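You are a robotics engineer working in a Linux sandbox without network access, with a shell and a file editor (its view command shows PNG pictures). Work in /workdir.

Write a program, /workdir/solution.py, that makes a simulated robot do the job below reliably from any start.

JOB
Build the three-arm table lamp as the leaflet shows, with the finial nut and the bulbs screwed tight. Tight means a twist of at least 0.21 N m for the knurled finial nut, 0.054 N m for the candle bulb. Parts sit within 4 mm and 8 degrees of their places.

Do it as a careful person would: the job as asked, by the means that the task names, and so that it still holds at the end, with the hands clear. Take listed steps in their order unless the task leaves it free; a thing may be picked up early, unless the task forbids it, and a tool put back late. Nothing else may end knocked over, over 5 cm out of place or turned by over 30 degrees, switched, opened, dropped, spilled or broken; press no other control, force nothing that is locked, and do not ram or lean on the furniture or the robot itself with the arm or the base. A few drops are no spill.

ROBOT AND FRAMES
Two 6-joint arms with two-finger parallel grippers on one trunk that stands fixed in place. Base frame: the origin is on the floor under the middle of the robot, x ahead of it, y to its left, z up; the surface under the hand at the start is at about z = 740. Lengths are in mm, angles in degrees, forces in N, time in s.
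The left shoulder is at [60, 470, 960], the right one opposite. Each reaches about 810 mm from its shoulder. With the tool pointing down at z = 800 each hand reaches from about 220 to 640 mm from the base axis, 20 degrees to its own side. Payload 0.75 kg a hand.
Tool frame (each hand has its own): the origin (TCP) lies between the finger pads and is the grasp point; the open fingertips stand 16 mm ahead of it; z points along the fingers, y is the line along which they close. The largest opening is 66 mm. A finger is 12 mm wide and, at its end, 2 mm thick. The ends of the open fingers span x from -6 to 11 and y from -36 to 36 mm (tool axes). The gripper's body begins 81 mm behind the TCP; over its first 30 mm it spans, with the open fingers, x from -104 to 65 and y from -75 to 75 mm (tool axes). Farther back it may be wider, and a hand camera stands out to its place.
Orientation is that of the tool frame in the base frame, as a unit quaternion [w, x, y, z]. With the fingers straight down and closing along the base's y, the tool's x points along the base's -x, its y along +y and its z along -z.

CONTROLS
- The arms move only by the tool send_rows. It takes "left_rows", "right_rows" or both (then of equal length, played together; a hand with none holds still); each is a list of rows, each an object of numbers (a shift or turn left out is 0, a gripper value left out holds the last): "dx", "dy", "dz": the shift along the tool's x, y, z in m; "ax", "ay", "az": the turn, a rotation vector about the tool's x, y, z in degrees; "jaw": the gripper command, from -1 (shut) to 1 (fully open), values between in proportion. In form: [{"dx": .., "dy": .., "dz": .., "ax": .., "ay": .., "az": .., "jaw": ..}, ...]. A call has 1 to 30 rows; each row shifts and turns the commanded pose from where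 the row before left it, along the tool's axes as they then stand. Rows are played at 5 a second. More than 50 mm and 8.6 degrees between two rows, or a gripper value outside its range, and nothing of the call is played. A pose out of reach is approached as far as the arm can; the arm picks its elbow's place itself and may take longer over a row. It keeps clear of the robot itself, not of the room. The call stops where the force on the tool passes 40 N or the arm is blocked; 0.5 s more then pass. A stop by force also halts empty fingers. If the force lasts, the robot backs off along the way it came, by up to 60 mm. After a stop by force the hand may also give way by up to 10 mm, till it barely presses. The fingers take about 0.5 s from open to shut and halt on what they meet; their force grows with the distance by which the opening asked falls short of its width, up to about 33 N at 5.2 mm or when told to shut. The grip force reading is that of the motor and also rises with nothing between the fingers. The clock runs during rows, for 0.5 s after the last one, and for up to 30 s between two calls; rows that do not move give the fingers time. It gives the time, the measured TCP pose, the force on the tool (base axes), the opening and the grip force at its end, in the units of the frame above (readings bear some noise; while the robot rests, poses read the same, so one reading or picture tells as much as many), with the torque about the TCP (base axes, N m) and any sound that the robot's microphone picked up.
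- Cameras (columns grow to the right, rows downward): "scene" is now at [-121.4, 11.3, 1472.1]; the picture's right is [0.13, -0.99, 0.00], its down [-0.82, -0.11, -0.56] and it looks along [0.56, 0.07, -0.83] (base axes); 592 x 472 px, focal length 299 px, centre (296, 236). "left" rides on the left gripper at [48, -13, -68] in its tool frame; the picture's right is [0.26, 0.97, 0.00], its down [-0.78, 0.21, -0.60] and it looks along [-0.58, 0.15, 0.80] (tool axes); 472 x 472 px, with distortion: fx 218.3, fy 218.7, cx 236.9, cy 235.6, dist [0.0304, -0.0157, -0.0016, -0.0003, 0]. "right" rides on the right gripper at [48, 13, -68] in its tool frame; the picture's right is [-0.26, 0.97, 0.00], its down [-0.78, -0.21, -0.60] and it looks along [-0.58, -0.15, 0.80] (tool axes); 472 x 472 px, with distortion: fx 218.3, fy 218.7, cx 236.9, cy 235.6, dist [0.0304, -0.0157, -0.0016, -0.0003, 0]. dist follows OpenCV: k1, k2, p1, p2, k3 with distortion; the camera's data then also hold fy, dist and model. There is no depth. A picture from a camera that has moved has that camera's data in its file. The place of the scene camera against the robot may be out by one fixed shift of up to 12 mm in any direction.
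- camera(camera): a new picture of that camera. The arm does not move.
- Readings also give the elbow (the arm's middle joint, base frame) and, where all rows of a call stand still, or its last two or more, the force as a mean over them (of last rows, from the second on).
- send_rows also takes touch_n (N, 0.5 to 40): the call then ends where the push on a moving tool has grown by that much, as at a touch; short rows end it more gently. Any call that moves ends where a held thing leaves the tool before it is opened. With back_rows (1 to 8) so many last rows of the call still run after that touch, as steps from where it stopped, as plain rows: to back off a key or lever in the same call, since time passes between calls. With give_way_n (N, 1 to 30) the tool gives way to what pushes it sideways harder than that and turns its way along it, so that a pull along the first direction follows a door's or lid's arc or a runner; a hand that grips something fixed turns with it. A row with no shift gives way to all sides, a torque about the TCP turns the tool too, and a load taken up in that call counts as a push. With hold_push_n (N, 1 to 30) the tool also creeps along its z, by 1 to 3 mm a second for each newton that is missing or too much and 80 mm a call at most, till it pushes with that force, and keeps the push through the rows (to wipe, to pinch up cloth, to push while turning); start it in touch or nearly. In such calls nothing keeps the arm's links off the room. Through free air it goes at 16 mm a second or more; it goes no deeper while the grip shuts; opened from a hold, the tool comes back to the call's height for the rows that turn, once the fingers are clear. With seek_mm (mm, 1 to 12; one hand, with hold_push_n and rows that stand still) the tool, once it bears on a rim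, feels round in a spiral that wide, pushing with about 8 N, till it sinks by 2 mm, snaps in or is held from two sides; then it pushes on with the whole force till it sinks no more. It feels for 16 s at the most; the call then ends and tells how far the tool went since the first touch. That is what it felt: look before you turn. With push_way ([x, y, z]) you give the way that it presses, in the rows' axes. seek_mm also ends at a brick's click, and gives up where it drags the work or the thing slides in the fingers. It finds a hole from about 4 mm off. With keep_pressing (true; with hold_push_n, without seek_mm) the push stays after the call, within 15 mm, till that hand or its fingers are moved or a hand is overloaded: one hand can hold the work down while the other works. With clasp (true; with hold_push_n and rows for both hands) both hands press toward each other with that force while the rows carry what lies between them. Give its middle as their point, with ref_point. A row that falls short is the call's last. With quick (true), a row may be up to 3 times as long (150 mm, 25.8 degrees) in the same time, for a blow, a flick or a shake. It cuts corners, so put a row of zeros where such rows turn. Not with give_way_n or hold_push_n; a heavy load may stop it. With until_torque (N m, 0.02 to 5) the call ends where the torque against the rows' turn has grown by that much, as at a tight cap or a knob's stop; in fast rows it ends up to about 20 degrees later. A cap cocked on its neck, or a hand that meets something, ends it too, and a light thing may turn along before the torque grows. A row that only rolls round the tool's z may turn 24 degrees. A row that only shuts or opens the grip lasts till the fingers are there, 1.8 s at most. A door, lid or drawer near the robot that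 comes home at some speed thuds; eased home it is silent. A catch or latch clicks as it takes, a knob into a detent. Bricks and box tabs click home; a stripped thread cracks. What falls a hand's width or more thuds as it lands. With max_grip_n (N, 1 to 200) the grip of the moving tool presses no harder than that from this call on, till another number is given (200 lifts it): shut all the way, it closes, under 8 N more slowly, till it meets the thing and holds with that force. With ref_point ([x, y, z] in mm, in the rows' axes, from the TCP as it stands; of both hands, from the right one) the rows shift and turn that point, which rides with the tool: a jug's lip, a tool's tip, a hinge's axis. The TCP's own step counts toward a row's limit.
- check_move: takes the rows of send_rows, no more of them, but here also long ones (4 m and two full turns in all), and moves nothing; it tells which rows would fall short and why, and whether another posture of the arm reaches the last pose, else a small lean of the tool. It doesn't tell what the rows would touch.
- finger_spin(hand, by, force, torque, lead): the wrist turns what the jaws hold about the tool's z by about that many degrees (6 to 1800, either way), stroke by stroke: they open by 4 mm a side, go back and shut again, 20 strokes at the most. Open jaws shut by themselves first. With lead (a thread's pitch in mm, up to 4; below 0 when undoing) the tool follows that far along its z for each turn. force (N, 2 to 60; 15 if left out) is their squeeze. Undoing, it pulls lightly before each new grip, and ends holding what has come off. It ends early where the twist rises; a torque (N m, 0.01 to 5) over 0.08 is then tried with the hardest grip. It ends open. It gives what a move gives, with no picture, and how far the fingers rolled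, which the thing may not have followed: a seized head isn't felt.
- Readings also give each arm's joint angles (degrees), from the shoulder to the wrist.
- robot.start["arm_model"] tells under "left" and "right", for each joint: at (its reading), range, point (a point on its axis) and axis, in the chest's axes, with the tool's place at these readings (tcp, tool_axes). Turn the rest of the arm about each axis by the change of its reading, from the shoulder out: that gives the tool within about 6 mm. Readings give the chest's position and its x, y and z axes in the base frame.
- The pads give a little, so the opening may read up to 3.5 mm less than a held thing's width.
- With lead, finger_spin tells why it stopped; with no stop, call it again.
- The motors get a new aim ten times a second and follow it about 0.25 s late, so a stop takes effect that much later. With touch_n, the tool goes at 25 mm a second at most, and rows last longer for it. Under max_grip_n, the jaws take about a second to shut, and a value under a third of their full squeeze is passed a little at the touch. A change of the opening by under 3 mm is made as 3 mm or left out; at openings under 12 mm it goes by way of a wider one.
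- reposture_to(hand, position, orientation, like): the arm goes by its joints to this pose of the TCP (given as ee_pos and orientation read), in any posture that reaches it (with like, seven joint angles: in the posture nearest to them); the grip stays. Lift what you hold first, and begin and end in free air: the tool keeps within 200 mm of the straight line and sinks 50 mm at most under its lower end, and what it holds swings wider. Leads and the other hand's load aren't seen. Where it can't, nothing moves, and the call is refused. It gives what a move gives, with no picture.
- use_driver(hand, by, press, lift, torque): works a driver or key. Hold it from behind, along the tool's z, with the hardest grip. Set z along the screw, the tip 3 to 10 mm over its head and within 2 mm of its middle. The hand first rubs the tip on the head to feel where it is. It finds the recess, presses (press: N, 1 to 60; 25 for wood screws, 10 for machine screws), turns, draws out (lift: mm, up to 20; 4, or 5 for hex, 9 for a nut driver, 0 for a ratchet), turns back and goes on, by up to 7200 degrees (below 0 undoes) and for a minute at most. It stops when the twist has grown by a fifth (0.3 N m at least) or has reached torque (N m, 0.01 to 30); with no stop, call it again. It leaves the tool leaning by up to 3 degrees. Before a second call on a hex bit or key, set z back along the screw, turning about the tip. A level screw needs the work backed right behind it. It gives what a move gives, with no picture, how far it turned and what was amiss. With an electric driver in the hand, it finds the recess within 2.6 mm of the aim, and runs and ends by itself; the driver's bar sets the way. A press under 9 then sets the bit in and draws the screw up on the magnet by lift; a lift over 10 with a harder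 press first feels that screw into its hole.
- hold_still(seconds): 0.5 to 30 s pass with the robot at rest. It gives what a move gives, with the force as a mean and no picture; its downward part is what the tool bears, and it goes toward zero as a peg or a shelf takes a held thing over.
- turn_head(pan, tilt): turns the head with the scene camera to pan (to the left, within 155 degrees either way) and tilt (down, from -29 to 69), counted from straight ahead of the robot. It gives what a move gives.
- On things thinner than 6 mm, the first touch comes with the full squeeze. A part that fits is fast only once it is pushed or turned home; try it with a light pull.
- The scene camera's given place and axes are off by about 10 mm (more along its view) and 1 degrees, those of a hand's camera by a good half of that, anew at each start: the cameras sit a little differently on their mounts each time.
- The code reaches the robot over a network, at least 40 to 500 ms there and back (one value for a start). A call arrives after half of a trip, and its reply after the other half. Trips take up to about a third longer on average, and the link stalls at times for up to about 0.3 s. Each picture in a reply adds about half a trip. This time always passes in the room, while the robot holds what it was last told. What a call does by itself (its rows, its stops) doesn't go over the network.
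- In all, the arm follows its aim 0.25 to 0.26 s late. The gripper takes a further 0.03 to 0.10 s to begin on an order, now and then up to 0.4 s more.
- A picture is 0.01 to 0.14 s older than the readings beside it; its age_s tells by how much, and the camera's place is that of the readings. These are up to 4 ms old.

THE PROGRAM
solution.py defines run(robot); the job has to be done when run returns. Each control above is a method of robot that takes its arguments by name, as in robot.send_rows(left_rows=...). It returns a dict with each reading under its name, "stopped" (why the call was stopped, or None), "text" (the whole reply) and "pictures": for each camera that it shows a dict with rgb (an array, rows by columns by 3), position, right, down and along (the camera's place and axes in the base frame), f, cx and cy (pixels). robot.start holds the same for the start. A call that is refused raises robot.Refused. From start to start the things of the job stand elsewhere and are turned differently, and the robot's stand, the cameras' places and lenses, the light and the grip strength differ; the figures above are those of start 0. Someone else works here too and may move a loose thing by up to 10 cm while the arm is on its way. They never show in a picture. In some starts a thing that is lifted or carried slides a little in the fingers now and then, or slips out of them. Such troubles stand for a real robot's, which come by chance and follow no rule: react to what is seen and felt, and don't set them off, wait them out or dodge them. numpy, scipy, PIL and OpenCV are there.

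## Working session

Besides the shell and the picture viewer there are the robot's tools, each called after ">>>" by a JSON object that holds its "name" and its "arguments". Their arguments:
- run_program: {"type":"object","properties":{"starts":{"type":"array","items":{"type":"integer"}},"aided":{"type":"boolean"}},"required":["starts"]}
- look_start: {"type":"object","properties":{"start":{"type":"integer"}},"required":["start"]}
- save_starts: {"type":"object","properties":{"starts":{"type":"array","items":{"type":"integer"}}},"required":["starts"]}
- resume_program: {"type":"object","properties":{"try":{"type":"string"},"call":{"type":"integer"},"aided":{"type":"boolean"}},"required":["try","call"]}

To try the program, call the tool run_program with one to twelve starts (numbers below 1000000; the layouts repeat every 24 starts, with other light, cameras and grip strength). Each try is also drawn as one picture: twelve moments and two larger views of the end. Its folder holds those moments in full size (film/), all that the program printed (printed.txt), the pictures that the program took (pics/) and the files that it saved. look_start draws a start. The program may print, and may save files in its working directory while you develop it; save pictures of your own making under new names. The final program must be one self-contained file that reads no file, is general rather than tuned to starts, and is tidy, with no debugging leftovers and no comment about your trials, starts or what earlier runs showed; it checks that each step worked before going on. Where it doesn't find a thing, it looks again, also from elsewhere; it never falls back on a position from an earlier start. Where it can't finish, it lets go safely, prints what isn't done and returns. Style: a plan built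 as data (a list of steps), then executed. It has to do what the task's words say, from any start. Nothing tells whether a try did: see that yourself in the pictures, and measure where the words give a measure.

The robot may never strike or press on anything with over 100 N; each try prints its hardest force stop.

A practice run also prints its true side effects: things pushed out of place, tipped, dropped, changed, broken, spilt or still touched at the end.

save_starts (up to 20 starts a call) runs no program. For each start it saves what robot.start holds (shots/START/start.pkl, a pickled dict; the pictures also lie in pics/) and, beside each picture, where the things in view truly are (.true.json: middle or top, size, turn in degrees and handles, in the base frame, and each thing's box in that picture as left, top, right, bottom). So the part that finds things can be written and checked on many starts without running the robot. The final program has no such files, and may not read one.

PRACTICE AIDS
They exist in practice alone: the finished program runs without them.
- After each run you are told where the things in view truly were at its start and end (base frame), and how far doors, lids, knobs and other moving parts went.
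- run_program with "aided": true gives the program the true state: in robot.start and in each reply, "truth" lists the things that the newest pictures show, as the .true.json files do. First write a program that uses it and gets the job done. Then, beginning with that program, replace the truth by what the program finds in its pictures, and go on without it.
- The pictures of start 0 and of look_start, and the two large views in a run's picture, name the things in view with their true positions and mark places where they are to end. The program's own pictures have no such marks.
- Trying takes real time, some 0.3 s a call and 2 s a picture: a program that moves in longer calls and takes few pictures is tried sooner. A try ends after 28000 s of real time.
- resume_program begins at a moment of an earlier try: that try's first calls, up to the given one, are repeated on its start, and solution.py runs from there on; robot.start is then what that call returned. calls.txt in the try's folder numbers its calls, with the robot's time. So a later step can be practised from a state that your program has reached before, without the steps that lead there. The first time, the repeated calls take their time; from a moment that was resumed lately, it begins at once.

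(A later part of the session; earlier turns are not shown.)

```bash
cd /workdir/dev; cat src/30_view* src/40_fit* src/42_find*
```

```text
# ------------------------------------------------------------------ pictures

class View:
    """A picture from a hand's camera, with the arm's readings at that moment."""

    def __init__(self, arm, picture, joints, opening):
        self.arm, self.joints, self.opening = arm, joints, opening
        self.rgb = np.ascontiguousarray(picture["rgb"], np.uint8)
        self.focal = np.array([picture["f"], picture.get("fy", picture["f"])], float)
        self.centre = np.array([picture["cx"], picture["cy"]], float) - 0.5
        self.distortion = np.array(picture.get("dist", np.zeros(5)), float)
        self.size = np.array(self.rgb.shape[1::-1])
        self.place()

    def place(self):
        self.tool = self.arm.tool(self.joints)
        self.camera = self.arm.camera(self.joints, self.arm.errors)
        self.eye, self.fingers = self.camera[:3, 3], None

    def pixels(self, points):
        """Where points of the room lie in the picture; far outside if they are behind the camera."""
        local = (points - self.eye) @ self.camera[:3, :3]
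        x, y = np.moveaxis(local[..., :2] / np.maximum(local[..., 2:], 1e-3), -1, 0)
        k1, k2, p1, p2, _ = self.distortion
        r2 = np.minimum(x * x + y * y, 2.5)
        scale = 1 + k1 * r2 + k2 * r2 * r2
        bent = np.stack([x * scale + 2 * p1 * x * y + p2 * (r2 + 2 * x * x),
                         y * scale + 2 * p2 * x * y + p1 * (r2 + 2 * y * y)], -1)
        return np.where((local[..., 2:] > 5) & (r2[..., None] < 2.5), bent * self.focal + self.centre, -1e3)

    def slopes(self, pixels):
        """The lines of sight through pixels, as x and y per unit of depth in the camera's frame."""
        matrix = np.array([[self.focal[0], 0, self.centre[0]], [0, self.focal[1], self.centre[1]], [0, 0, 1]])
        return cv2.undistortPoints(np.asarray(pixels, float).reshape(-1, 1, 2), matrix, self.distortion)[:, 0]

    def rays(self, pixels):
        slopes = self.slopes(pixels)
        return unit(np.c_[slopes, np.ones(len(slopes))] @ self.camera[:3, :3].T)

    def hand_distance(self):
        """For every fourth pixel, how far away the hand's own fingers are; infinite where they don't show."""
        if self.fingers is None:
            grid = np.stack(np.meshgrid(*[np.arange(0, size + 3, 4) for size in self.size]), -1)
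            rays = self.rays(grid) @ self.tool[:3, :3]
            eye, nearest = carried(inverse(self.tool), self.eye), np.full(len(rays), np.inf)
            for side, (normals, offsets) in itertools.product((1, -1), FINGER_WALLS):
                mirror = np.array([1, side, 1])
                room = offsets + 0.9 - normals @ (eye * mirror - [0, self.opening / 2, 0])
                speed = (rays * mirror) @ normals.T + 1e-12
                first, last = np.where(speed < 0, room / speed, 0).max(1), np.where(speed > 0, room / speed, 1e3).min(1)
                nearest = np.where(first < last, np.minimum(nearest, first), nearest)
            self.fingers = cv2.erode(nearest.reshape(grid.shape[:2]).astype(np.float32), np.ones((2, 2)), anchor=(0, 0))
        return self.fingers

    def shows(self, pixels, distance=np.inf):
        """Whether something at these pixels, so far away, is in the picture and not behind a finger."""
        inside = ((pixels > 2) & (pixels < self.size - 3)).all(-1)
        cell = np.where(inside[..., None], pixels // 4, 0).astype(int)
        return inside & (self.hand_distance()[cell[..., 1], cell[..., 0]] >= distance)

    def colours(self, pixels):
        """Red, green and blue at a table of pixels."""
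        return cv2.remap(self.rgb, pixels.astype(np.float32), None, cv2.INTER_LINEAR) * self.arm.balance


def ramp(value, zero, one):
    return np.clip((value - zero) / (one - zero), 0, 1)


def stuff_map(rgb):
    """For each colour in a table, how well it fits each kind of stuff."""
    hue, saturation, value = np.moveaxis(cv2.cvtColor(rgb / np.float32(255), cv2.COLOR_RGB2HSV), -1, 0)
    red = (hue + 180) % 360 - 180
    yellow = ramp(hue, 28, 36) * ramp(hue, 80, 66)
    fits = np.zeros((STUFFS,) + hue.shape, np.float32)
    fits[FELT] = ramp(hue, 75, 95) * ramp(hue, 170, 158) * ramp(saturation, 0.07, 0.13)
    fits[BRASS] = yellow * np.maximum(ramp(saturation + (hue - 42) * 0.022, 0.56, 0.7), ramp(value, 0.85, 0.95))
    fits[BRASS] = np.maximum(fits[BRASS], 0.8 * ramp(value, 0.82, 0.92) * ramp(hue, 150, 100))
    fits[BLUE] = ramp(hue, 186, 194) * ramp(hue, 240, 225) * ramp(saturation, 0.15, 0.3)
    fits[PINK] = ramp(red, -50, -35) * ramp(red, 22, 12) * ramp(saturation, 0.08, 0.16) * ramp(value, 0.08, 0.15)
    fits[CLOTH] = ramp(hue, 158, 168) * ramp(hue, 315, 300) * ramp(saturation, 0.15, 0.28)
    fits[WHITE] = ramp(saturation, 0.42, 0.3) * ramp(value, 0.15, 0.28) * np.prod(1 - fits[[FELT, PINK, CLOTH]], 0)
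    fits[BLACK] = np.maximum(ramp(value, 0.33, 0.2) * ramp(saturation * value, 0.07, 0.04), ramp(value, 0.2, 0.12))
    fits[STEEL] = ramp(saturation, 0.45, 0.3) * (1 - 0.7 * fits[FELT])
    fits[WOOD] = ramp(hue, 20, 26) * ramp(hue, 48, 42) * ramp(saturation, 0.25, 0.35) * ramp(saturation, 0.85, 0.72)
    return fits


# ------------------------------------------------------------------ measuring parts in pictures

@dataclass
class Lines:
    """Points on the lines of some parts that should show in one view."""
    view: View
    points: np.ndarray
    normals: np.ndarray     # across the lines, in the picture
    stuff: np.ndarray       # before and beyond each line


def hidden(eye, points, shape, pose):
    """Which of the points a shape hides from the eye."""
    ways, to_middle = points - eye, carried(pose, shape.middle) - eye
    behind = length(np.cross(unit(ways), to_middle)) < shape.reach
    if behind.any():
        back = inverse(pose)
        behind[behind] = shape.meets(carried(back, eye), carried(back, points[behind]))[1] < length(ways[behind]) - 1
    return behind


def sight(view, placed, others, spacing=2.5):
    """The lines that a view should show of the placed shapes, which the others may hide."""
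    found = []
    for shape, pose in placed:
        eye = carried(inverse(pose), view.eye)
        points, across, stuff = shape.edges(eye, spacing * max(length(eye - shape.middle) / view.focal[0], 1))
        found.append((carried(pose, points), across @ pose[:3, :3].T, stuff, np.full(len(points), len(found))))
    points, across, stuff, owner = map(np.concatenate, zip(*found))
    pixels = view.pixels(points)
    along = unit(view.pixels(points + 0.5 * np.cross(across, unit(points - view.eye))) - pixels)
    normals = along[:, ::-1] * [1, -1]
    normals *= np.sign(np.sum(normals * (view.pixels(points + 0.5 * across) - pixels), 1))[:, None]
    shown = view.shows(pixels, length(points - view.eye))
    for k, (shape, pose) in enumerate([*placed, *others]):
        at_risk = shown & (owner != k)
        shown[at_risk] = ~hidden(view.eye, points[at_risk], shape, pose)
    return Lines(view, points[shown], normals[shown], stuff[shown])


def find_edges(lines, pixels, reach):
    """Searches across each line: the offsets of the edges met, in pixels, and how well each fits the line."""
    offsets = np.arange(-reach - 2.0, reach + 2.1, 0.5)
    across = pixels[:, None] + offsets[:, None] * lines.normals[:, None]
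    along = lines.normals[:, None, ::-1] * [1, -1]
    strips = [lines.view.colours(across + side * along) for side in (-1, 0, 1)]
    middle = sum(strips) / 3
    rise = length(middle[:, 5:-3] - middle[:, 3:-5])
    sideways = length(strips[2] - strips[0])[:, 4:-4] / 2
    before, at, after = rise[:, :-2], rise[:, 1:-1], rise[:, 2:]
    peak = (at > before) & (at >= after)
    places = offsets[5:-5] + 0.25 * np.where(peak, (after - before) / np.maximum(2 * at - before - after, 1e-6), 0)
    worth = peak * ramp(at, 2, 9) * ramp(sideways[:, 1:-1] / (at + 1e-6), 0.9, 0.45) * (0.75 + 0.25 * ramp(at, 9, 40))
    fits = stuff_map(middle)
    for side, (own, far) in enumerate([(slice(2, -8), slice(8, -2)), (slice(8, -2), slice(2, -8))]):
        stuff, border = lines.stuff[:, side], lines.stuff[:, :1] != lines.stuff[:, 1:]
        match = fits[stuff, np.arange(len(pixels))]
        worth *= np.where(stuff[:, None] == NOTHING, 1, np.where(
            border, (0.3 + 0.7 * match[:, own]) * (1 - 0.5 * match[:, far]), 0.7 + 0.3 * match[:, own]))
    return places, worth


@dataclass
class Fit:
    step: np.ndarray        # from where the parts were thought to be to where they are seen, along the given axes
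    motion: np.ndarray      # the same in the room
    support: float = 0.0    # the share of their lines that were met by fitting edges
    latest: float = 0.0     # the same in the last picture alone
    lines: int = 0          # how many points of their lines should show


SWELL, SHAKE = 0.45, 0.3     # how far outlines may seem swollen, in pixels, and earlier pictures be out of place, in mm


def fit(parts, views, axes, spread, others=(), reaches=(5, 2.5, 1.2), leap=np.zeros(6)):
    """Moves parts as one till their lines lie on edges in the pictures, the last picture above all.

    They may be off by `spread` along and about the `axes`, after a first leap.
    `reaches` tells how far, in pixels, each round searches.
    """
    spread = np.r_[np.maximum(spread, 1e-3), SWELL, [SHAKE] * (3 * len(views) - 3), [1e-3] * 3]
    prior = np.r_[leap, np.zeros(len(spread) - 6)]
    unknown, back, nudges = prior.copy(), inverse(axes), 0.05 * np.vstack([np.zeros(6), np.eye(6)])
    others, sighted = [(part.shape, part.pose) for part in others], None
    for reach in reaches:
        motion = axes @ from_step(unknown[:6]) @ back
        if sighted is None or length(to_step(back @ inverse(sighted) @ motion @ axes)) > 2.5:
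            sighted, placed = motion, [(part.shape, motion @ part.pose) for part in parts]
            seen = [(7 + 3 * k, sight(view, placed, others)) for k, view in enumerate(views)]
        found = []
        for k, lines in seen:
            if len(lines.points) > 3:
                nudged = axes @ shift(unknown[k:k + 3]) @ from_step(unknown[:6] + nudges) @ back
                pixels = lines.view.pixels(carried(nudged @ inverse(sighted), lines.points))
                slopes = np.zeros((len(lines.points), len(spread)))
                slopes[:, :6] = np.sum((pixels[1:] - pixels[0]) * lines.normals, -1).T / 0.05
                slopes[:, 6], slopes[:, k:k + 3] = (lines.stuff == NOTHING) @ [-1, 1], slopes[:, :3]
                edges = find_edges(lines, pixels[0] + unknown[6] * slopes[:, 6:7] * lines.normals, reach + 1.5)
                found.append((slopes, *edges, np.where(np.diff(lines.stuff), 1, 0.4)))
        if not found:
            return Fit(np.zeros(6), np.eye(4))
        slopes, places, worth, weights = map(np.vstack, zip(*found))
        change = np.zeros(len(spread))
        for width in np.geomspace(reach, max(0.45, reach / 3.5), 6):
            miss = places - (slopes @ change)[:, None]
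            pull = worth * np.exp(-0.5 * (miss / width) ** 2)
            pull /= (pull.sum(1, keepdims=True) + 0.25) * (2.4 * width) ** 2
            information = slopes.T @ (slopes * pull.sum(1, keepdims=True)) + np.diag(spread ** -2.0)
            change += np.linalg.solve(information, slopes.T @ (pull * miss).sum(1) - (unknown + change - prior) / spread ** 2)
        unknown += change
    met = (worth * np.exp(-0.5 * ((places - (slopes @ change)[:, None]) / 0.8) ** 2)).max(1)
    support = np.average(met, weights=weights[:, 0]) * ramp(len(met), 10, 40)
    last = len(found[-1][0])
    latest = np.average(met[-last:], weights=weights[-last:, 0]) if last > 25 else support
    return Fit(unknown[:6], axes @ from_step(unknown[:6]) @ back, support, latest, len(met))


class Tracing:
    """The edges that one picture showed of a held part.  It stands in for the part when later pictures are fitted."""

    def __init__(self, part, view, others):
        self.part, self.shape, self.middle, self.reach = part, self, part.shape.middle, part.shape.reach
        lines = sight(view, [(part.shape, part.pose)], [(other.shape, other.pose) for other in others], 1.2)
        pixels = view.pixels(lines.points)
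        places, worth = find_edges(lines, pixels, 2.5)
        worth = worth * np.exp(-0.5 * (places / 1.2) ** 2)
        pixels = pixels + np.take_along_axis(places, worth.argmax(1)[:, None], 1) * lines.normals
        rays, back, plain = view.rays(pixels), inverse(part.pose), worth.max(1) > 0.3
        points = carried(back, view.eye + rays * length(lines.points - view.eye)[:, None])
        across = unit(view.rays(pixels + lines.normals) - rays) @ back[:3, :3].T
        self.lines = points[plain], across[plain], np.full((plain.sum(), 2), NOTHING)
        self.support = 1.0
        self.support = max(self.kept(view), 0.05)

    @property
    def pose(self):
        return self.part.pose

    def edges(self, eye, spacing):
        return self.lines

    def kept(self, view):
        """The share of the edges that a picture shows in the same place."""
        return fit([self], [view], self.pose, np.full(6, 0.1), reaches=[1.2]).support / self.support


def leaps_along(*spans):
    """Leaps on a grid; each span is one of the six ways to move, and the amounts to try."""
    ways, amounts = zip(*spans)
    return np.array(list(itertools.product(*amounts))) @ np.eye(6)[list(ways)]


def best_fit(parts, views, axes, spread, others, leaps, enough):
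    """Fits the parts where they should be, and also after each of the leaps if that isn't borne out well enough."""
    best = fit(parts, views, axes, spread, others, (7, 4, 2, 1.2))
    if best.support < enough and best.lines > 25:
        tried = [fit(parts, views[-1:], axes, 1.5 * np.array(spread), others, (9, 4, 2), leap) for leap in leaps]
        other = fit(parts, views, axes, spread, others, (4, 2, 1.2), max(tried, key=lambda found: found.support).step)
        if other.support > best.support + 0.05:
            return other
    return best


# ------------------------------------------------------------------ finding things

def looks(views, points):
    """How much each place of a table of points looks like each stuff, over the pictures that show it."""
    total, weights = np.zeros((STUFFS,) + points.shape[:-1], np.float32), np.full(points.shape[:-1], 0.05, np.float32)
    for view in views:
        pixels = view.pixels(points)
        weight = view.shows(pixels) * np.minimum(300 / length(points - view.eye), 2).astype(np.float32) ** 3
        rows = np.flatnonzero(weight.any(1))
        if len(rows):
            total[:, rows] += weight[rows] * stuff_map(view.colours(pixels[rows]))
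            weights += weight
    return total / weights


def grid_over(low, high, step, height=0.0):
    x, y = np.meshgrid(*[np.arange(low[k], high[k], step) for k in (X, Y)], indexing="ij")
    return np.stack([x, y, np.full(x.shape, height)], -1)


class Mat:
    """The felt board that lies on the table."""

    BORDER = 8.0

    def __init__(self, views):
        grid = grid_over(*WORK_SPACE, 4, MAT_TOP)
        patches, _ = ndimage.label(ndimage.binary_opening(looks(views, grid)[FELT] > 0.45))
        felt = grid[patches == np.bincount(patches[patches > 0]).argmax()]
        middle, size, turn = cv2.minAreaRect(felt[:, :2].astype(np.float32))
        self.frame, self.half = inverse(shift(*middle, 0) @ spin(Z, turn)), np.array(size) / 2 + 2 + self.BORDER

    def depth(self, points):
        """How far inside its edge the points lie."""
        return (self.half - np.abs(points @ self.frame[:2, :3].T + self.frame[:2, 3])).min(-1)

    def floor(self, points):
        return np.where(self.depth(points) > 0, MAT_TOP, TABLE_TOP)

    def afloat(self, part):
        """How far a loose part is above what it should rest on."""
        if part.kind == "arm" and not part.fallen:
            return part.pose[Z, 3] - RACK_TOP
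        return (part.skin[:, Z] - self.floor(part.skin)).min()


class Volume:
    """The colours of the space over a patch of the table."""

    STEP, LAYERS = 5.0, 20

    def __init__(self, views, mat, low, high):
        self.views, self.mat, self.ground = views, mat, grid_over(low, high, self.STEP)
        self.ground[..., Z] = ndimage.uniform_filter(mat.floor(self.ground), 7)
        self.heights = (np.arange(self.LAYERS) + 0.5) * self.STEP
        self.looks = np.stack([looks(views, self.ground + UP * height) for height in self.heights], 1)

    def likeness(self, shape, pose):
        """How well the shape, at this pose over each place of the ground, agrees with the colours."""
        size = int(shape.reach / self.STEP) + 4
        kernels = np.zeros((STUFFS, self.LAYERS, 2 * size + 1, 2 * size + 1), np.float32)
        for body in shape.bodies:
            cells = np.round(carried(pose, body.skin(2.5)) / self.STEP + [size, size, -0.5]).astype(int)
            cells = cells[(cells[:, Z] >= 0) & (cells[:, Z] < self.LAYERS)]
            np.add.at(kernels[body.stuff], (cells[:, Z], cells[:, X], cells[:, Y]), float(body.stuff != NOTHING))
        kernels /= kernels.sum()
        shadow = ndimage.binary_dilation(ndimage.binary_fill_holes(kernels.any((0, 1))))
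        round_it = kernels.any((0, 2, 3))[:, None, None] & ndimage.binary_dilation(shadow, iterations=2) & ~shadow
        kernels[shape.stuff] -= 0.9 * round_it / round_it.sum()
        return sum(cv2.filter2D(self.looks[stuff, layer], -1, kernels[stuff, layer])
                   for stuff, layer in np.argwhere(kernels.any((2, 3))))

    def guesses(self, kind, tilt, free):
        """For each likely place of a part that rests at this tilt, the poses worth trying."""
        poses, fallen = spin(Z, np.arange(0, 360, 15)) @ resting(kind, tilt), kind == "arm" and tilt != 0
        if kind == "arm" and not fallen:
            poses[:, Z, 3] = RACK_TOP - MAT_TOP
        upright = tilt % 180 == 0 and kind != "arm"
        likeness = np.array([self.likeness(SHAPES[kind], pose) for pose in (poses[:1] if upright else poses)])
        best = likeness.max(0)
        peaks = np.argwhere((best == ndimage.maximum_filter(best, 7)) & (best > 0.1) & free)
        others = [0, 2, 4, 6] if kind == "hub" else [0] if upright or kind == "arm" and not fallen else range(0, 24, 3)
        for i, j in sorted(peaks, key=lambda peak: -best[tuple(peak)])[:12 if upright else COUNTS[kind] + 3]:
            yield [Part(kind, shift(self.ground[i, j]) @ poses[(likeness[:, i, j].argmax() + k) % 24], fallen=fallen) for k in others]

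    def find(self, kinds, known, taken, rounds):
        """Looks for parts of the listed kinds, away from the known parts and from points that are taken."""
        found = []
        for round_ in rounds:
            missing = Counter(kinds) - Counter(part.kind for part in found)
            there, tried = known + found, []
            solid = cKDTree(np.vstack([taken] + [part.skin[::3] for part in there]))
            free = np.isinf(solid.query(self.ground + 12 * UP, distance_upper_bound=5)[0])
            for kind, tilt in [(kind, tilt) for kind in missing for tilt in round_.get(kind, ())]:
                for poses in self.guesses(kind, tilt, free):
                    poses = [guess for guess in poses if not any(guess.overlaps(other) for other in there)]
                    if poses:
                        part = max(poses, key=lambda guess: self.settle(guess, there, 4, (9, 5, 2.5)))
                        tried.append((self.settle(part, there, 7, (4, 2, 1.2)) - 0.02 * (tilt != 0), part))
            for support, part in sorted(tried, key=lambda pair: -pair[0]):
                part.support = support
                if support > 0.3 and missing[part.kind] and not any(part.overlaps(other) for other in found):
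                    missing[part.kind] -= 1
                    found.append(part)
        return found

    def cloths(self, parts):
        """Points on the low heaps of cloth beside the mat."""
        heaps = ndimage.binary_opening((self.looks[CLOTH, 2] > 0.7) & (self.mat.depth(self.ground) < 0), iterations=2)
        points = (self.ground + UP * np.minimum(ndimage.distance_transform_edt(heaps) * 4, 45)[..., None])[heaps]
        return points[cKDTree(np.vstack([part.skin for part in parts])).query(points)[0] > 15]

    def settle(self, part, others, count, reaches):
        """Fits a part whose place is roughly known; returns how well the pictures bear it out."""
        found = fit([part], nearest_views(self.views, part.middle, count), shift(part.middle), loose_spread(part), others, reaches)
        part.move(found.motion)
        return found.support * ramp(abs(self.mat.afloat(part)), 14, 4)


FINDING = [dict(foot=[0], arm=[0], bead=[0]),
           dict(stem=[0], hub=[0], cover=[0], nut=[0], pan=[0], sleeve=[0], bulb=[72, 100], shade=[0, 88]), RESTS]


def leaflet_points(views, spots):
    """The upright leaflet as a sheet of points, from the spots printed on it."""
    spots = spots[(spots[:, Z] > MAT_TOP + 15) & (spots[:, X] > 400) & (spots[:, X] < 1000) & (np.abs(spots[:, Y]) < 450)]
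    trios = spots[np.random.default_rng(0).integers(len(spots), size=(300, 3))]
    normals = unit(np.cross(trios[:, 1] - trios[:, 0], trios[:, 2] - trios[:, 0]) + 1e-6)
    agree = np.abs(np.einsum("nkd,nd->nk", spots - trios[:, :1], normals)) < 3
    printed = spots[agree[(agree.sum(1) * (np.abs(normals[:, Z]) < 0.6)).argmax()]]
    middle = printed.mean(0)
    normal = np.linalg.svd(printed - middle, full_matrices=False)[2][2]
    across = unit(np.cross(UP, normal))
    axes = np.array([across, np.cross(normal, across)])
    sheet = grid_over([-450, -400], [450, ((printed - middle) @ axes[1]).max() + 45], 5)[..., :2] @ axes + middle
    sheet = sheet[:, sheet[:, :, Z].mean(0) > MAT_TOP]
    strips, _ = ndimage.label(np.median(looks(views, sheet[:, 2:12])[WHITE], 1) > 0.8)
    paper = np.flatnonzero(np.isin(strips, np.flatnonzero(np.bincount(strips)[1:] > 8) + 1))
    return sheet[paper.min():paper.max() + 1].reshape(-1, 3)


def nearest_views(views, point, count):
    shown = [view for view in views if view.shows(view.pixels(point), length(point - view.eye))]
    return sorted(shown, key=lambda view: length(view.eye - point))[:count]


def loose_spread(part):
    """How far a loose part may be from a rough guess."""
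    standing = abs(part.pose[Z, Z]) > 0.9
    tilt = dict(arm=1, shade=7).get(part.kind, 0) if standing else 7
    return np.array([5, 5, 2.5, tilt, tilt, 12])
```

```bash
cd /workdir/dev; cat wrap.py build.py ed.py lib.py; cat exp/keepout.py; cat lg.sh tr.sh tw.sh; ls; ls exp
```

```text
# ================================================================== development wrapper
import pickle, time, traceback, os
from PIL import Image
np.set_printoptions(suppress=True, linewidth=200, precision=1, floatmode="fixed")
TRUE_NAMES={'lamp foot':'foot','brass stem':'stem','china bead':'bead','lamp hub':'hub','hub cover':'cover','lamp arm':'arm','drip pan':'pan','candle sleeve':'sleeve','tulip shade':'shade'}
class Dev: job=None; n=0; last=None; truth=[]; out=None; crops=[]; records=[]; depth=0; number=0
def say(*a): print(f"{Dev.n:4d} {Dev.last['clock']:6.0f}",*a,file=Dev.out,flush=True)
def things_of(t):
    if isinstance(t,dict): return t['things'] if 'things' in t else [x for v in t.values() for x in things_of(v)]
    return [x for v in t for x in ([v] if 'name' in v else things_of(v))]
class Spy:
    def __init__(s,robot): s.r=robot; s.start=robot.start; s.Refused=robot.Refused; Dev.last=robot.start if 'clock' in robot.start else dict(clock=0)
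    def __getattr__(s,name):
        def call(**kw):
            r=getattr(s.r,name)(**kw); Dev.n+=1
            if 'left_ee_pos' in r: Dev.last=r
            if r.get('truth') and name=='camera': Dev.truth=things_of(r['truth'])
            if r.get('stopped'): say('STOPPED',r['stopped'])
            for k in r:
                if 'sound' in k or 'out of reach' in k: say('NOTE',k,r[k])
            return r
        return call
def crop(v,parts,text,size=200,others=()):
    px=v.pixels(np.vstack([p.skin for p in parts])); px=px[(px>-500).all(1)]; px=np.clip(px,-20,492) if len(px) else np.zeros((1,2)); c=(px.min(0)+px.max(0))/2; r=max((px.max(0)-px.min(0)).max()/2*1.2,25); s=size/(2*r); o=c-r
    im=cv2.warpAffine(np.clip((v.rgb/255)**.75*255,0,255).astype(np.uint8),np.array([[s,0,(.5-o[0])*s-.5],[0,s,(.5-o[1])*s-.5]]),(size,size),flags=cv2.INTER_LINEAR)
    L=sight(v,[(p.shape,p.pose) for p in parts],[(p.shape,p.pose) for p in others])
    for p in v.pixels(L.points):
        q=np.round((p-o+.5)*s-.5).astype(int)
        if (q>=0).all() and (q<size).all(): im[q[1],q[0]]=(255,0,0)
    cv2.putText(im,text,(2,12),0,.4,(0,0,0),3); cv2.putText(im,text,(2,12),0,.4,(255,255,255),1); return im
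def flush_crops(name):
    if Dev.crops:
        ims=Dev.crops+[0*Dev.crops[0]]*(-len(Dev.crops)%8); Image.fromarray(np.vstack([np.hstack(ims[i:i+8]) for i in range(0,len(ims),8)])).save(f'crops_{name}.jpg',quality=88)
    pickle.dump(Dev.records,open(f'fits_{name}.pkl','wb')); Dev.crops=[]; Dev.records=[]
def true_of(part):
    T=[t for t in Dev.truth if TRUE_NAMES.get(t['name'])==part.kind]
    if not T: return ''
    c=lambda t:np.array(t['centre'],float); t=min(T,key=lambda t:length(c(t)-part.middle)); F=[t for t in Dev.truth if t['name']=='lamp foot']
    d=part.middle-c(t)
    return f"true {c(t)} tilt {t['tilt']}"+(f" relerr {d-(Dev.job.foot.middle-c(F[0]))}" if F and part.kind!='foot' else f" err {d}")
def logged(name):
    inner=globals()[name]
    def outer(parts,views,axes,spread,others=(),*a,**k):
        Dev.depth+=1; t=time.process_time()
        try: f=inner(parts,views,axes,spread,others,*a,**k)
        finally: Dev.depth-=1
        import sys; who=sys._getframe(1).f_code.co_name
        if Dev.depth==0 and who not in('settle','kept','<listcomp>') and views and not(who=='find_lamp' and len(views)==1):
            parts=[getattr(p,'part',p) for p in parts]
            moved=[Part(p.kind,f.motion@p.pose) for p in parts]
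            say('  ',who,parts[0].kind,f.step,f'sup {f.support:.2f}/{f.latest:.2f} n{f.lines}',true_of(moved[0]),f'{time.process_time()-t:.1f}s')
            Dev.records.append(dict(who=who,parts=[(p.kind,p.pose) for p in parts],others=[(p.kind,p.pose) for p in others],axes=axes,spread=spread,step=f.step,support=f.support,truth=Dev.truth,
                views=[(v.number,v.arm.side,v.joints,v.opening,v.focal,v.centre,v.distortion) for v in views]))
            Dev.crops.append(crop(views[-1],moved,f'{views[-1].number} {who[:9]} {parts[0].kind} {f.support:.2f}',others=others))
        return f
    globals()[name]=outer
logged('fit'); logged('best_fit'); Tracing.kind='tracing'
def patch(cls,name,before=None,after=None):
    inner=getattr(cls,name)
    def outer(*a,**k):
        if before: before(*a,**k)
        r=inner(*a,**k)
        if after: after(r,*a,**k)
        return r
    setattr(cls,name,outer)
def keep(v,h):
    v.number=Dev.n; os.makedirs('views',exist_ok=True); pickle.dump((cv2.imencode('.png',v.rgb,[cv2.IMWRITE_PNG_COMPRESSION,1])[1],(v.number,v.arm.side,v.joints,v.opening,v.focal,v.centre,v.distortion),Dev.truth),open(f'views/{Dev.n}.pkl','wb'))
patch(Hand,'look',after=keep)
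def feel(h): return f"F {np.array(Dev.last[h.side+'_wrist_force'])} w {h.opening}"
patch(Hand,'glide',after=lambda r,h,T,speed=.4,free=True:say('   glide',h.side,h.pose[:3,3],'miss',h.pose[:3,3]-T[:3,3],f'{length(to_step(inverse(T)@h.pose)[3:]):.1f}',feel(h)))
patch(Hand,'swing',after=lambda r,h,c,o=None:say('   swing',h.side,len(c),h.pose[:3,3],h.joints.round().astype(int),'miss',h.pose[:3,3]-h.arm.tool(c[-1])[:3,3]))
patch(Hand,'twirl',after=lambda r,h,c,d,*a,**k:say('   twirl',h.side,round(d),f'q6 {h.joints[5]:.0f} z {h.pose[2,3]:.1f} twist {-h.twist:.2f}',feel(h)))
def _tr(r,h,poses,speed=.4,free=True):
    import sys
    if sys._getframe(2).f_code.co_name=='stroke': say('   twirl',h.side,-1,f'q6 {h.joints[5]:.0f} z {h.pose[2,3]:.1f} twist {-h.twist:.2f}',feel(h),'miss',h.pose[:3,3]-poses[-1][:3,3])
patch(Hand,'trace',after=_tr)
patch(Tracing,'kept',after=lambda r,s,v:say('   kept',s.part.kind,f'{r:.2f}',len(s.lines[0])))
patch(Planner,'stroke',after=lambda r,s,p:say(' stroke',p.kind,r[0].side,f'lean {angle_between(r[1][:3,2],-UP):.0f} arc',r[2],'span',s.spans(p.middle)))
patch(Hand,'shut',after=lambda r,h,f:say('   shut',h.side,feel(h),Dev.last[h.side+'_gripper_force']))
patch(Planner,'next_leg',after=lambda r,s,part,goal:say(' plan',part.kind,'held' if part.host in s.hands else 'loose',part.middle,'->',r[1].pose[:3,3],r[0].hand.side,f'lean {angle_between((r[1].pose@r[0].grasp)[:3,2],-UP):.0f} camera {"up" if (r[1].pose@r[0].grasp)[2,0]>0 else "down"} cost {r[0].cost:.0f}',np.array(r[0].openings,float)))
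patch(Worker,'peck',after=lambda r,s,h,g,aim:say('  PECK',h.load.kind,np.array(aim)[:2],g.offset(h.load)-UP*g.entry,r))
patch(Worker,'search',before=lambda s,p:say(' SEARCH',p.kind,p.middle),after=lambda r,s,p:say(' FOUND',p.kind,p.middle,p.pose[:3,2],true_of(p)))
Dev.troubles=0
def _t(s,*a): say('TROUBLE',*a)
patch(Trouble,'__init__',before=_t)
def _g(job):
    Dev.troubles+=1
    if Dev.troubles>=MAX_TROUBLES: raise Done
patch(Worker,'shun_attempt',after=lambda r,job:_g(job))
MAX_TROUBLES=10
Dev.moves=[]
def _b(h,path,speed=1.0,free=True,opening=None): h._was=dict(side=h.side,m0=h.motors.copy(),aim0=h.aim.copy(),way0=h.way.copy(),lag0=h.lag.copy(),trim=h.trim.copy(),target=np.array(path)[-1],speed=speed,free=free,load=h.load and h.load.kind)
def _a(r,h,*a,**k): Dev.moves.append(dict(h.__dict__.pop('_was'),m1=h.motors.copy(),aim1=h.aim.copy(),way1=h.way.copy(),n=Dev.n,F=Dev.last[h.side+'_wrist_force']))
patch(Hand,'follow',before=_b,after=_a)
def dump(job):
    P=job.room.parts; host=lambda p:None if p.host is None else p.host.side if p.host in job.hands else P.index(p.host)
    return dict(parts=[(p.kind,p.seat,host(p),p.support,p.lost,p.tight,p.fallen,p.twist) for p in P],fixed=job.room.fixed,mat=job.room.mat.__dict__,site=job.site,shunned=job.planner.shunned,n=Dev.n,
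        hands=[({k:v for k,v in h.__dict__.items() if k not in('robot','arm','load','view','tracing')},h.arm.__dict__) for h in job.hands])
def restore(job,S):
    P=[Part(k,seat,None,sup,lost,tight=tight,**dict(zip(('fallen','twist'),rest))) for k,seat,_,sup,lost,tight,*rest in S['parts']]
    for p,e in zip(P,S['parts']):
        p.host=None if e[2] is None else job.hands[e[2]=='right'] if isinstance(e[2],str) else P[e[2]]
        if isinstance(e[2],str): p.host.load=p
    mat=Mat.__new__(Mat); mat.__dict__.update(S['mat']); job.room=Room(mat,P,S['fixed']); job.planner=Planner(job.room,job.hands); job.foot=job.planner.foot; job.site=S['site']; job.planner.shunned=S['shunned']; Dev.n=S['n']
    for h,(d,a) in zip(job.hands,S['hands']): h.__dict__.update(d); h.trim=d.get('trim',d.get('gear_play')); h.arm.__dict__.update(a)
real_carry_out,real_run=carry_out,run
class Done(BaseException): pass
def carry_out(job,step):
    Dev.job=job; k=Dev.number; Dev.number+=1
    if RESUME and k==0:
        restore(job,pickle.load(open(RESUME[0],'rb')))
    if RESUME and k<RESUME[1]: return True
    if k>=STOP: raise Done
    if job.room: pickle.dump(dump(job),open(f'state_{k}.pkl','wb'))
    say('STEP',k,*step,f'cpu {time.process_time():.0f}')
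    try: return real_carry_out(job,step)
    finally:
        flush_crops(k)
        if k==0 and job.room: say('found',' '.join(f'{p.kind}:{p.support:.2f}' for p in job.room.parts))
def run(robot):
    global RESUME,STOP
    Dev.out=open('log.txt','w'); RESUME=RESUMES.get(os.getcwd().split('_')[-1]) if robot.start.get('clock',9)>1 else None
    if RESUME: STOP=RESUME[2]
    if 'left_ee_pos' not in robot.start:
        S=pickle.load(open(RESUME[0],'rb')); robot.start.update({f'{s}_{k}':v for s in('left','right') for k,v in dict(orientation=[0,0,1,0],ee_pos=[300,0,1000],gripper_width=66,torque=[0,0,0]).items()})
    try: real_run(Spy(robot))
    except Done: pickle.dump(dump(Dev.job),open(f'state_{STOP if Dev.troubles<MAX_TROUBLES else 98}.pkl','wb')); say('STEP',STOP,'(stop)')
    except Exception: say(traceback.format_exc()); print(traceback.format_exc()[-500:])
    pickle.dump(Dev.moves,open('moves.pkl','wb')); say('END',f'cpu {time.process_time():.0f}')
"""build.py final | dev [stop] [RUN:STEP[:STOP] ...] | exp RUN STEP FILE"""
import sys,glob,pickle
code=''.join(open(f).read() for f in sorted(glob.glob('/workdir/dev/src/*.py'))); a=sys.argv[1:]
def entry(run,step,stop=99):
    f=f'/workdir/runs/{run}/state_{step}.pkl'; print('resume',run,'call',pickle.load(open(f,'rb'))['n']); return run.split('_')[1],(f,int(step),int(stop))
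if a[0]=='dev':
    stop=[x for x in a[1:] if ':' not in x]
    code+=f"\nRESUMES,STOP={dict(entry(*x.split(':')) for x in a[1:] if ':' in x)},{stop[0] if stop else 99}\n"+open('/workdir/dev/wrap.py').read()
if a[0]=='exp':
    code+=f"\nRESUMES,STOP={dict([entry(a[1],a[2])])},99\n"+open('/workdir/dev/wrap.py').read()
    code+=open(a[3]).read()+f"\nJob.experiment=experiment; PLAN[{a[2]}:]=[('experiment',)]; ATTEMPTS=1; Job.give_up=lambda s:None\n"
compile(code,'solution.py','exec'); open('/workdir/solution.py','w').write(code)
import os; os.chdir('/workdir/dev')
def sub(f,a,b,n=1):
    import glob; f=glob.glob(f'src/{f}*')[0] if not os.path.exists(f) else f
    s=open(f).read(); assert s.count(a)>=1,(f,a); assert n==0 or s.count(a)==n,(f,s.count(a),a); open(f,'w').write(s.replace(a,b))
"""dev loader: executes the source modules into this namespace"""
import glob, os, json, pickle, sys, time
for _f in sorted(glob.glob('/workdir/dev/src/*.py')):
    exec(compile(open(_f).read(), _f, 'exec'), globals())
np.set_printoptions(suppress=True, linewidth=200, precision=2)
from PIL import Image
def cam_of(P):
    T=shift(P['position']); u,_,v=np.linalg.svd(np.array([P['right'],P['down'],P['along']]).T); T[:3,:3]=u@v; return T
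def load_views(run,upto=999):
    arms=[Arm('left'),Arm('right')]; V=[]; L=pickle.load(open(f'/workdir/runs/{run}/log.pkl','rb'))
    for i,e in enumerate(L[:upto]):
        if e['name']=='camera' and e['kw']['camera']!='scene':
            h=e['kw']['camera']; a=arms[h=='right']; P=e['r']['pictures'][h]
            v=View(a,P,a.backward(cam_of(P)@inverse(a.given_mount)),e['last'][h+'_gripper_width']); v.index=i; V.append(v)
    return arms,V
def montage(ims,out,cols=4,scale=1.0):
    ims=[cv2.resize(np.ascontiguousarray(i),None,fx=scale,fy=scale,interpolation=cv2.INTER_AREA if scale<1 else cv2.INTER_CUBIC) for i in ims]
    h=max(i.shape[0] for i in ims); w=max(i.shape[1] for i in ims); W=np.zeros((h*-(-len(ims)//cols),w*cols,3),np.uint8)
    for j,i in enumerate(ims): W[j//cols*h:j//cols*h+i.shape[0],j%cols*w:j%cols*w+i.shape[1]]=i if i.ndim==3 else i[...,None]
    Image.fromarray(W).save(out if out[0]=='/' else '/workdir/dev/'+out)
S7=[0,3,5,6,9,10,13,14,19,20,21,23]
def calibrated(n):
    run=f'007_start{n}'; arms,V=load_views(run,38); E,P=pickle.load(open(f'/workdir/dev/cal_{run}.pkl','rb'))
    for a,e in zip(arms,E): a.errors=e
    for v in V: v.place()
    for a in arms: balance_colours(a,V)
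    return arms,V,P
def truth_of(n): return json.load(open(glob.glob(f'/workdir/shots/{n%24}/pics/*scene*.true.json')[0]))['things']
NAMES={'lamp foot':'foot','brass stem':'stem','china bead':'bead','lamp hub':'hub','hub cover':'cover','lamp arm':'arm','drip pan':'pan','candle sleeve':'sleeve','tulip shade':'shade'}
def ortho(v,T,ur,vr,s=3,gamma=1):
    u,w=np.meshgrid(np.arange(ur[0],ur[1],1/s),np.arange(vr[1],vr[0],-1/s))
    px=v.pixels(carried(T,np.stack([u,w,0*u],-1).reshape(-1,3))).reshape(u.shape+(2,)).astype(np.float32)
    return cv2.remap(np.clip((v.rgb/255.)**gamma*255,0,255).astype(np.uint8),px,None,cv2.INTER_CUBIC)
def draw(v,parts,im,s=1,o=(0,0),col=(255,0,0),others=()):
    L=sight(v,[(p.shape,p.pose) for p in parts],[(p.shape,p.pose) for p in others])
    for p,n in zip(v.pixels(L.points),L.normals):
        q=(p-o+.5)*s-.5; t=n[::-1]*[1,-1]*1.2
        cv2.line(im,tuple(((q-t)*16).astype(int).tolist()),tuple(((q+t)*16).astype(int).tolist()),col,1,cv2.LINE_AA,4)
    return im
def crop(v,parts,size=300,pad=1.25,others=(),gamma=.75,text=''):
    px=v.pixels(np.vstack([p.skin for p in parts])); px=px[(px>-500).all(1)]; px=np.clip(px,-20,492) if len(px) else np.zeros((1,2)); c=(px.min(0)+px.max(0))/2; r=max((px.max(0)-px.min(0)).max()/2*pad,12); s=size/(2*r); o=c-r
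    im=cv2.warpAffine(np.clip((v.rgb/255)**gamma*255,0,255).astype(np.uint8),np.array([[s,0,(.5-o[0])*s-.5],[0,s,(.5-o[1])*s-.5]]),(size,size),flags=cv2.INTER_CUBIC)
    im=draw(v,parts,im,s,o,others=others); cv2.putText(im,text,(2,12),0,.42,(0,0,0),3); cv2.putText(im,text,(2,12),0,.42,(255,255,255),1); return im
def tilt_of(T): return float(angle_between(T[:3,2],UP))
def room_of(n):
    m,leaf,cl,arms=pickle.load(open(f'/workdir/dev/room_{n}.pkl','rb')); mat=Mat.__new__(Mat); mat.__dict__.update(m)
    parts=[Part(k,p) for k,p in pickle.load(open(f'/workdir/dev/found_{n}.pkl','rb'))]
    racks=[carried(shift(*p.pose[:2,3],MAT_TOP)@spin(Z,bearing(p.pose[:3,0])),SHAPES['rack'].skin) for p in parts if p.kind=='arm']
    return Room(mat,parts,np.vstack([leaf,cl,*racks])),arms
COL=dict(foot=(200,200,200),stem=(255,160,0),bead=(0,0,255),hub=(255,255,0),arm=(200,170,0),cover=(255,100,0),nut=(255,0,0),pan=(160,120,0),sleeve=(255,255,255),bulb=(0,255,255),shade=(255,120,200))
def topview(room,s=.45,text='',extra=()):
    im=np.zeros((int(680*s),int(1250*s),3),np.uint8); px=lambda p:(np.clip(((830-p[...,0])*s).astype(int),0,im.shape[0]-1),np.clip(((650-p[...,1])*s).astype(int),0,im.shape[1]-1))
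    g=grid_over(*WORK_SPACE,1.5).reshape(-1,3); im[px(g[room.mat.depth(g)>0])]=(20,60,30); im[px(room.fixed)]=(110,110,110)
    for sh in ([60,470],[60,-470]):
        for r in (500,560):
            a=np.linspace(0,6.3,500); im[px(np.c_[sh[0]+r*np.cos(a),sh[1]+r*np.sin(a)])]=(90,90,200)
    for p in sorted(room.parts,key=lambda p:p.middle[2]): im[px(p.skin)]=COL[p.kind]
    for e in extra: im[px(e)]=(0,255,0)
    cv2.putText(im,text,(2,14),0,.5,(255,255,255),1); return im
def run_arms(run,k=None):
    f=sorted(glob.glob(f'/workdir/runs/{run}/state_*.pkl'))[0] if k is None else f'/workdir/runs/{run}/state_{k}.pkl'
    S=pickle.load(open(f,'rb')); arms={}
    for d,a in S['hands']:
        arms[a['side']]=Arm(a['side']); arms[a['side']].__dict__.update(a)
    return arms
_views={}
def view_of(run,arms,rec):
    n,side,joints,opening,focal,centre,dist=rec
    if (run,n) not in _views:
        f=glob.glob(f'/workdir/runs/{run}/views/{n}.pkl') or glob.glob(f'/workdir/runs/{run}/pics/{n:03d}_{side}.*[gG]'); assert f,(run,n)
        v=View(arms[side],dict(rgb=cv2.imdecode(pickle.load(open(f[0],'rb'))[0],1) if f[0].endswith('pkl') else np.array(Image.open(f[0]).convert('RGB')),f=focal[0],fy=focal[1],cx=centre[0]+.5,cy=centre[1]+.5,dist=dist),joints,opening); v.number=n; _views[run,n]=v
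    return _views[run,n]
def records(run,k):
    arms=run_arms(run); R=pickle.load(open(f'/workdir/runs/{run}/fits_{k}.pkl','rb'))
    for r in R:
        try: r['V']=[view_of(run,arms,v) for v in r['views']]
        except AssertionError: r['V']=None
        m=r['axes']@from_step(r['step'])@inverse(r['axes']); r['n']=r['views'][-1][0]
        r['before']=[Part(k,p) for k,p in r['parts']]; r['after']=[Part(k,m@p) for k,p in r['parts']]; r['O']=[Part(k,p) for k,p in r['others']]
    return R
def job_of(run,k):
    S=pickle.load(open(f'/workdir/runs/{run}/state_{k}.pkl','rb')); src=open('/workdir/dev/wrap.py').read(); G=dict(globals(),Dev=type('Dev',(),{}))
    exec(src[src.index('def restore'):src.index('real_carry_out,')],G)
    class R: start={f'{s}_{k}':v for s in('left','right') for k,v in dict(orientation=[0,0,1,0],ee_pos=[300,0,1000],gripper_width=66,torque=[0,0,0]).items()}
    job=Job(R); G['restore'](job,S); return job
def experiment(job):
    job.park(job.hands[0]); hand=job.hands[1]; hand.swing([PARKED]); hand.swing([np.array([45,-5,105,0,80,0.])])
    for z in (880,950,1050):
      for q6 in (0,-150,150):
        for y in (-50,-150):
          out=[]
          for x in (300,270,240,210,180):
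            p=np.array([x,y,z],float); az=bearing(p-hand.arm.shoulder); T=shift(p)@spin(Z,az-q6)@spin(Y,180)
            q=hand.arm.backward(T); path=np.linspace(hand.aim,q,28); P=hand.arm.forward(path); st=to_step(inverse(P[:-1])@P[1:])*([.001]*3+[1]*3)
            r=hand.robot.check_move(right_rows=[dict(zip(("dx","dy","dz","ax","ay","az"),map(float,s))) for s in st])
            t=r['text']; cx=carried(T,hand_corners(66))[:,0].min(); out.append(f'{x}({cx:.0f}):{t[:150] if "short" in t and "No row" not in t else "ok"}')
            if z==880 and x==300 and q6==0 and y==-50: say(t)
          say(z,q6,y,out)
#!/bin/bash
# lg.sh RUN from to
awk -v a=$2 -v b=$3 '$1>=a && $1<=b' /workdir/runs/$1/log.txt | sed -E 's/ +/ /g; s/^ //; s/\[ /[/g; s/ [0-9.]+s$//; s/locate_lamp foot/lamp/; s/ true/ T/; s/glide (l|r)[a-z]+/g\1/; s/\.0([] ])/\1/g' | cut -d' ' -f1,3- | cut -c1-170
#!/bin/bash
# tr.sh RUN [lines before] [which]
grep -n TROUBLE /workdir/runs/$1/log.txt | cut -d: -f1 | awk -v w=${3:-0} 'w==0||NR==w' | while read l; do echo "-- $1"; sed -n "$((l-${2:-5})),$((l+${4:-0}))p" /workdir/runs/$1/log.txt | sed -E 's/ +/ /g; s/^ //; s/\[ /[/g; s/ [0-9.]+s$//; s/locate_lamp foot/lamp/; s/ true/ T/; s/glide (l|r)[a-z]+/g\1/; s/\.0([] ])/\1/g' | cut -d' ' -f1,3- | cut -c1-140; done
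#!/bin/bash
# twists of each tightening
for r in "$@"; do echo "== $r"; sed -E 's/ +/ /g; s/^ //' /workdir/runs/$r/log.txt | awk '
$3=="STEP"{t=($5=="tighten"); if(t) printf "\n%s %s:",$4,$6}
t&&$3=="stroke"{printf " [%s lean %s arc %s]",$5,$7,$9}
t&&$3=="shut"{printf " |"}
t&&$3=="twirl"&&$5<0{v=$11*100; if (v>=9||0) printf " %d:%d",-$5,v; else printf "."}
t&&$3=="TROUBLE"{printf " TROUBLE\n   "}
END{print ""}'; done
a.png
a10.png
a21.png
a23.png
a5.png
a6.png
b.png
ba0.pkl
ba1.pkl
ba1.txt
ba2.pkl
ba2.txt
build.py
c.png
cal0.pkl
cal_006_start0.pkl
cal_007_start0.pkl
cal_007_start10.pkl
cal_007_start13.pkl
cal_007_start14.pkl
cal_007_start19.pkl
cal_007_start20.pkl
cal_007_start21.pkl
cal_007_start23.pkl
cal_007_start3.pkl
cal_007_start5.pkl
cal_007_start6.pkl
cal_007_start9.pkl
d.png
d1.png
d1.txt
d2.png
d2.txt
dry.py
e1.py
e2.py
e3.py
e4.py
ed.py
exp
found_0.pkl
found_10.pkl
found_13.pkl
found_14.pkl
found_19.pkl
found_20.pkl
found_21.pkl
found_23.pkl
found_3.pkl
found_5.pkl
found_6.pkl
found_9.pkl
harness.py
ins.py
last.py
lg.sh
lib.py
m0.png
m1.png
mkrooms.py
o1.txt
o2.txt
old
poses.pkl
refine.py
room_0.pkl
room_10.pkl
room_13.pkl
room_14.pkl
room_19.pkl
room_20.pkl
room_21.pkl
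room_23.pkl
room_3.pkl
room_5.pkl
room_6.pkl
room_9.pkl
sam.pkl
seq.pkl
src
src_041
src_045
src_049
src_050
src_053
src_old
st.py
state_b.pkl
state_c.pkl
state_d.pkl
state_e.pkl
state_f.pkl
state_g.pkl
state_h.pkl
state_j.pkl
state_k.pkl
state_l.pkl
state_m.pkl
state_n.pkl
state_o.pkl
state_p.pkl
state_q.pkl
state_r.pkl
state_s.pkl
state_t.pkl
state_u.pkl
state_v.pkl
state_w.pkl
state_x.pkl
state_y.pkl
t1.py
t10.py
t11.py
t12.py
t2.py
t3.py
t4.py
t5.py
t6.py
t7.py
t8.py
t9.py
tr.sh
tr_006_start0.pkl
tr_006_start1.pkl
tr_006_start2.pkl
tr_007_start0.pkl
tr_007_start14.pkl
tr_007_start3.pkl
tr_007_start5.pkl
tw.sh
v.py
v2.py
why.pkl
why.py
why2.py
wrap.py
keepout.py
peck.py
shapes.py
stops.py
torque.py
torque2.py
```

```bash
cd /workdir/dev; ls /workdir/runs/053_start27 | head -80 | tr '\n' ' '; grep -n -E "NOTE|TROUBLE" /workdir/runs/053_start*/log.txt | cut -c15-220 | head -90; grep -rh "out of reach" /workdir/runs/053_start27/calls.txt | head -3
```

```text
calls.txt crops_1.jpg crops_10.jpg crops_11.jpg crops_12.jpg crops_13.jpg crops_2.jpg crops_3.jpg crops_4.jpg crops_5.jpg crops_6.jpg crops_7.jpg crops_8.jpg film film.png fits_0.pkl fits_1.pkl fits_10.pkl fits_11.pkl fits_12.pkl fits_13.pkl fits_14.pkl fits_2.pkl fits_3.pkl fits_4.pkl fits_5.pkl fits_6.pkl fits_7.pkl fits_8.pkl fits_9.pkl log.txt moves.pkl pics printed.txt solution.py state_1.pkl state_10.pkl state_11.pkl state_12.pkl state_13.pkl state_14.pkl state_2.pkl state_3.pkl state_4.pkl state_5.pkl state_6.pkl state_7.pkl state_8.pkl state_9.pkl state_98.pkl views 053_start12/log.txt:46:  63    152 TROUBLE the lamp isn't where it was
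053_start12/log.txt:235: 227    466 TROUBLE the right hand was stopped: stopped in row 14 (right hand): the held thing left the tool; the commanded pose is now the measured one
053_start15/log.txt:32:  51    132 TROUBLE the stem isn't where it was
053_start15/log.txt:283: 226    439 TROUBLE the bead won't go on
053_start16/log.txt:79:  86    213 TROUBLE the bead isn't where it was
053_start16/log.txt:965: 817   1856 TROUBLE a move was refused: row 3 steps farther than a row can; nothing moved
053_start16/log.txt:1314:1101   2657 TROUBLE the left hand can't reach there
053_start16/log.txt:1364:1145   2754 TROUBLE the left hand can't reach there
053_start16/log.txt:1478:1234   2944 TROUBLE the shade isn't seen on its seat
053_start16/log.txt:1513:1294   3087 TROUBLE the shade isn't to be found
053_start16/log.txt:1548:1355   3234 TROUBLE the shade isn't to be found
053_start16/log.txt:1583:1415   3379 TROUBLE the shade isn't to be found
053_start16/log.txt:1618:1476   3525 TROUBLE the shade isn't to be found
053_start16/log.txt:1653:1537   3670 TROUBLE the shade isn't to be found
053_start18/log.txt:46:  63    162 TROUBLE the lamp isn't where it was
053_start18/log.txt:124: 129    293 TROUBLE the left hand was stopped: stopped in row 13 (left hand): the held thing left the tool; the commanded pose is now the measured one
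053_start18/log.txt:655: 553   1162 TROUBLE the left hand was stopped: stopped in row 5 (left hand): the held thing left the tool; the commanded pose is now the measured one
053_start18/log.txt:656: 553   1162 TROUBLE the left hand can't reach there
053_start18/log.txt:688: 612   1282 TROUBLE the nut isn't to be found
053_start18/log.txt:721: 672   1416 TROUBLE the nut isn't to be found
053_start18/log.txt:754: 732   1552 TROUBLE the nut isn't to be found
053_start18/log.txt:787: 792   1688 TROUBLE the nut isn't to be found
053_start18/log.txt:821: 852   1826 TROUBLE the nut isn't to be found
053_start18/log.txt:854: 912   1963 TROUBLE the nut isn't to be found
053_start22/log.txt:703: 606   1362 TROUBLE the pan isn't where it was
053_start27/log.txt:691: 620   1444 NOTE right hand out of reach, approached as far as the arm can row 2 (row 2: the arm would meet the robot's body; short by 5.0 mm and 0.0 degrees)
053_start27/log.txt:694: 622   1446 NOTE right hand out of reach, approached as far as the arm can row 5 (row 5: the arm would meet the robot's body; short by 5.0 mm and 0.0 degrees)
053_start27/log.txt:697: 623   1446 TROUBLE a move was refused: row 1 steps farther than a row can; nothing moved
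053_start27/log.txt:698: 623   1446 TROUBLE a move was refused: row 1 steps farther than a row can; nothing moved
053_start27/log.txt:700: 623   1446 TROUBLE a move was refused: row 1 steps farther than a row can; nothing moved
053_start27/log.txt:702: 623   1446 TROUBLE a move was refused: row 1 steps farther than a row can; nothing moved
053_start27/log.txt:704: 623   1446 TROUBLE a move was refused: row 1 steps farther than a row can; nothing moved
053_start27/log.txt:706: 623   1446 TROUBLE a move was refused: row 1 steps farther than a row can; nothing moved
053_start27/log.txt:708: 623   1446 TROUBLE a move was refused: row 1 steps farther than a row can; nothing moved
053_start27/log.txt:709: 623   1446 TROUBLE a move was refused: row 1 steps farther than a row can; nothing moved
053_start27/log.txt:710: 623   1446 TROUBLE a move was refused: row 1 steps farther than a row can; nothing moved
053_start27/log.txt:711: 623   1446 TROUBLE a move was refused: row 1 steps farther than a row can; nothing moved
053_start8/log.txt:75:  86    186 TROUBLE the bead isn't where it was
053_start8/log.txt:989: 830   1715 TROUBLE a move was refused: row 27 steps farther than a row can; nothing moved
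```

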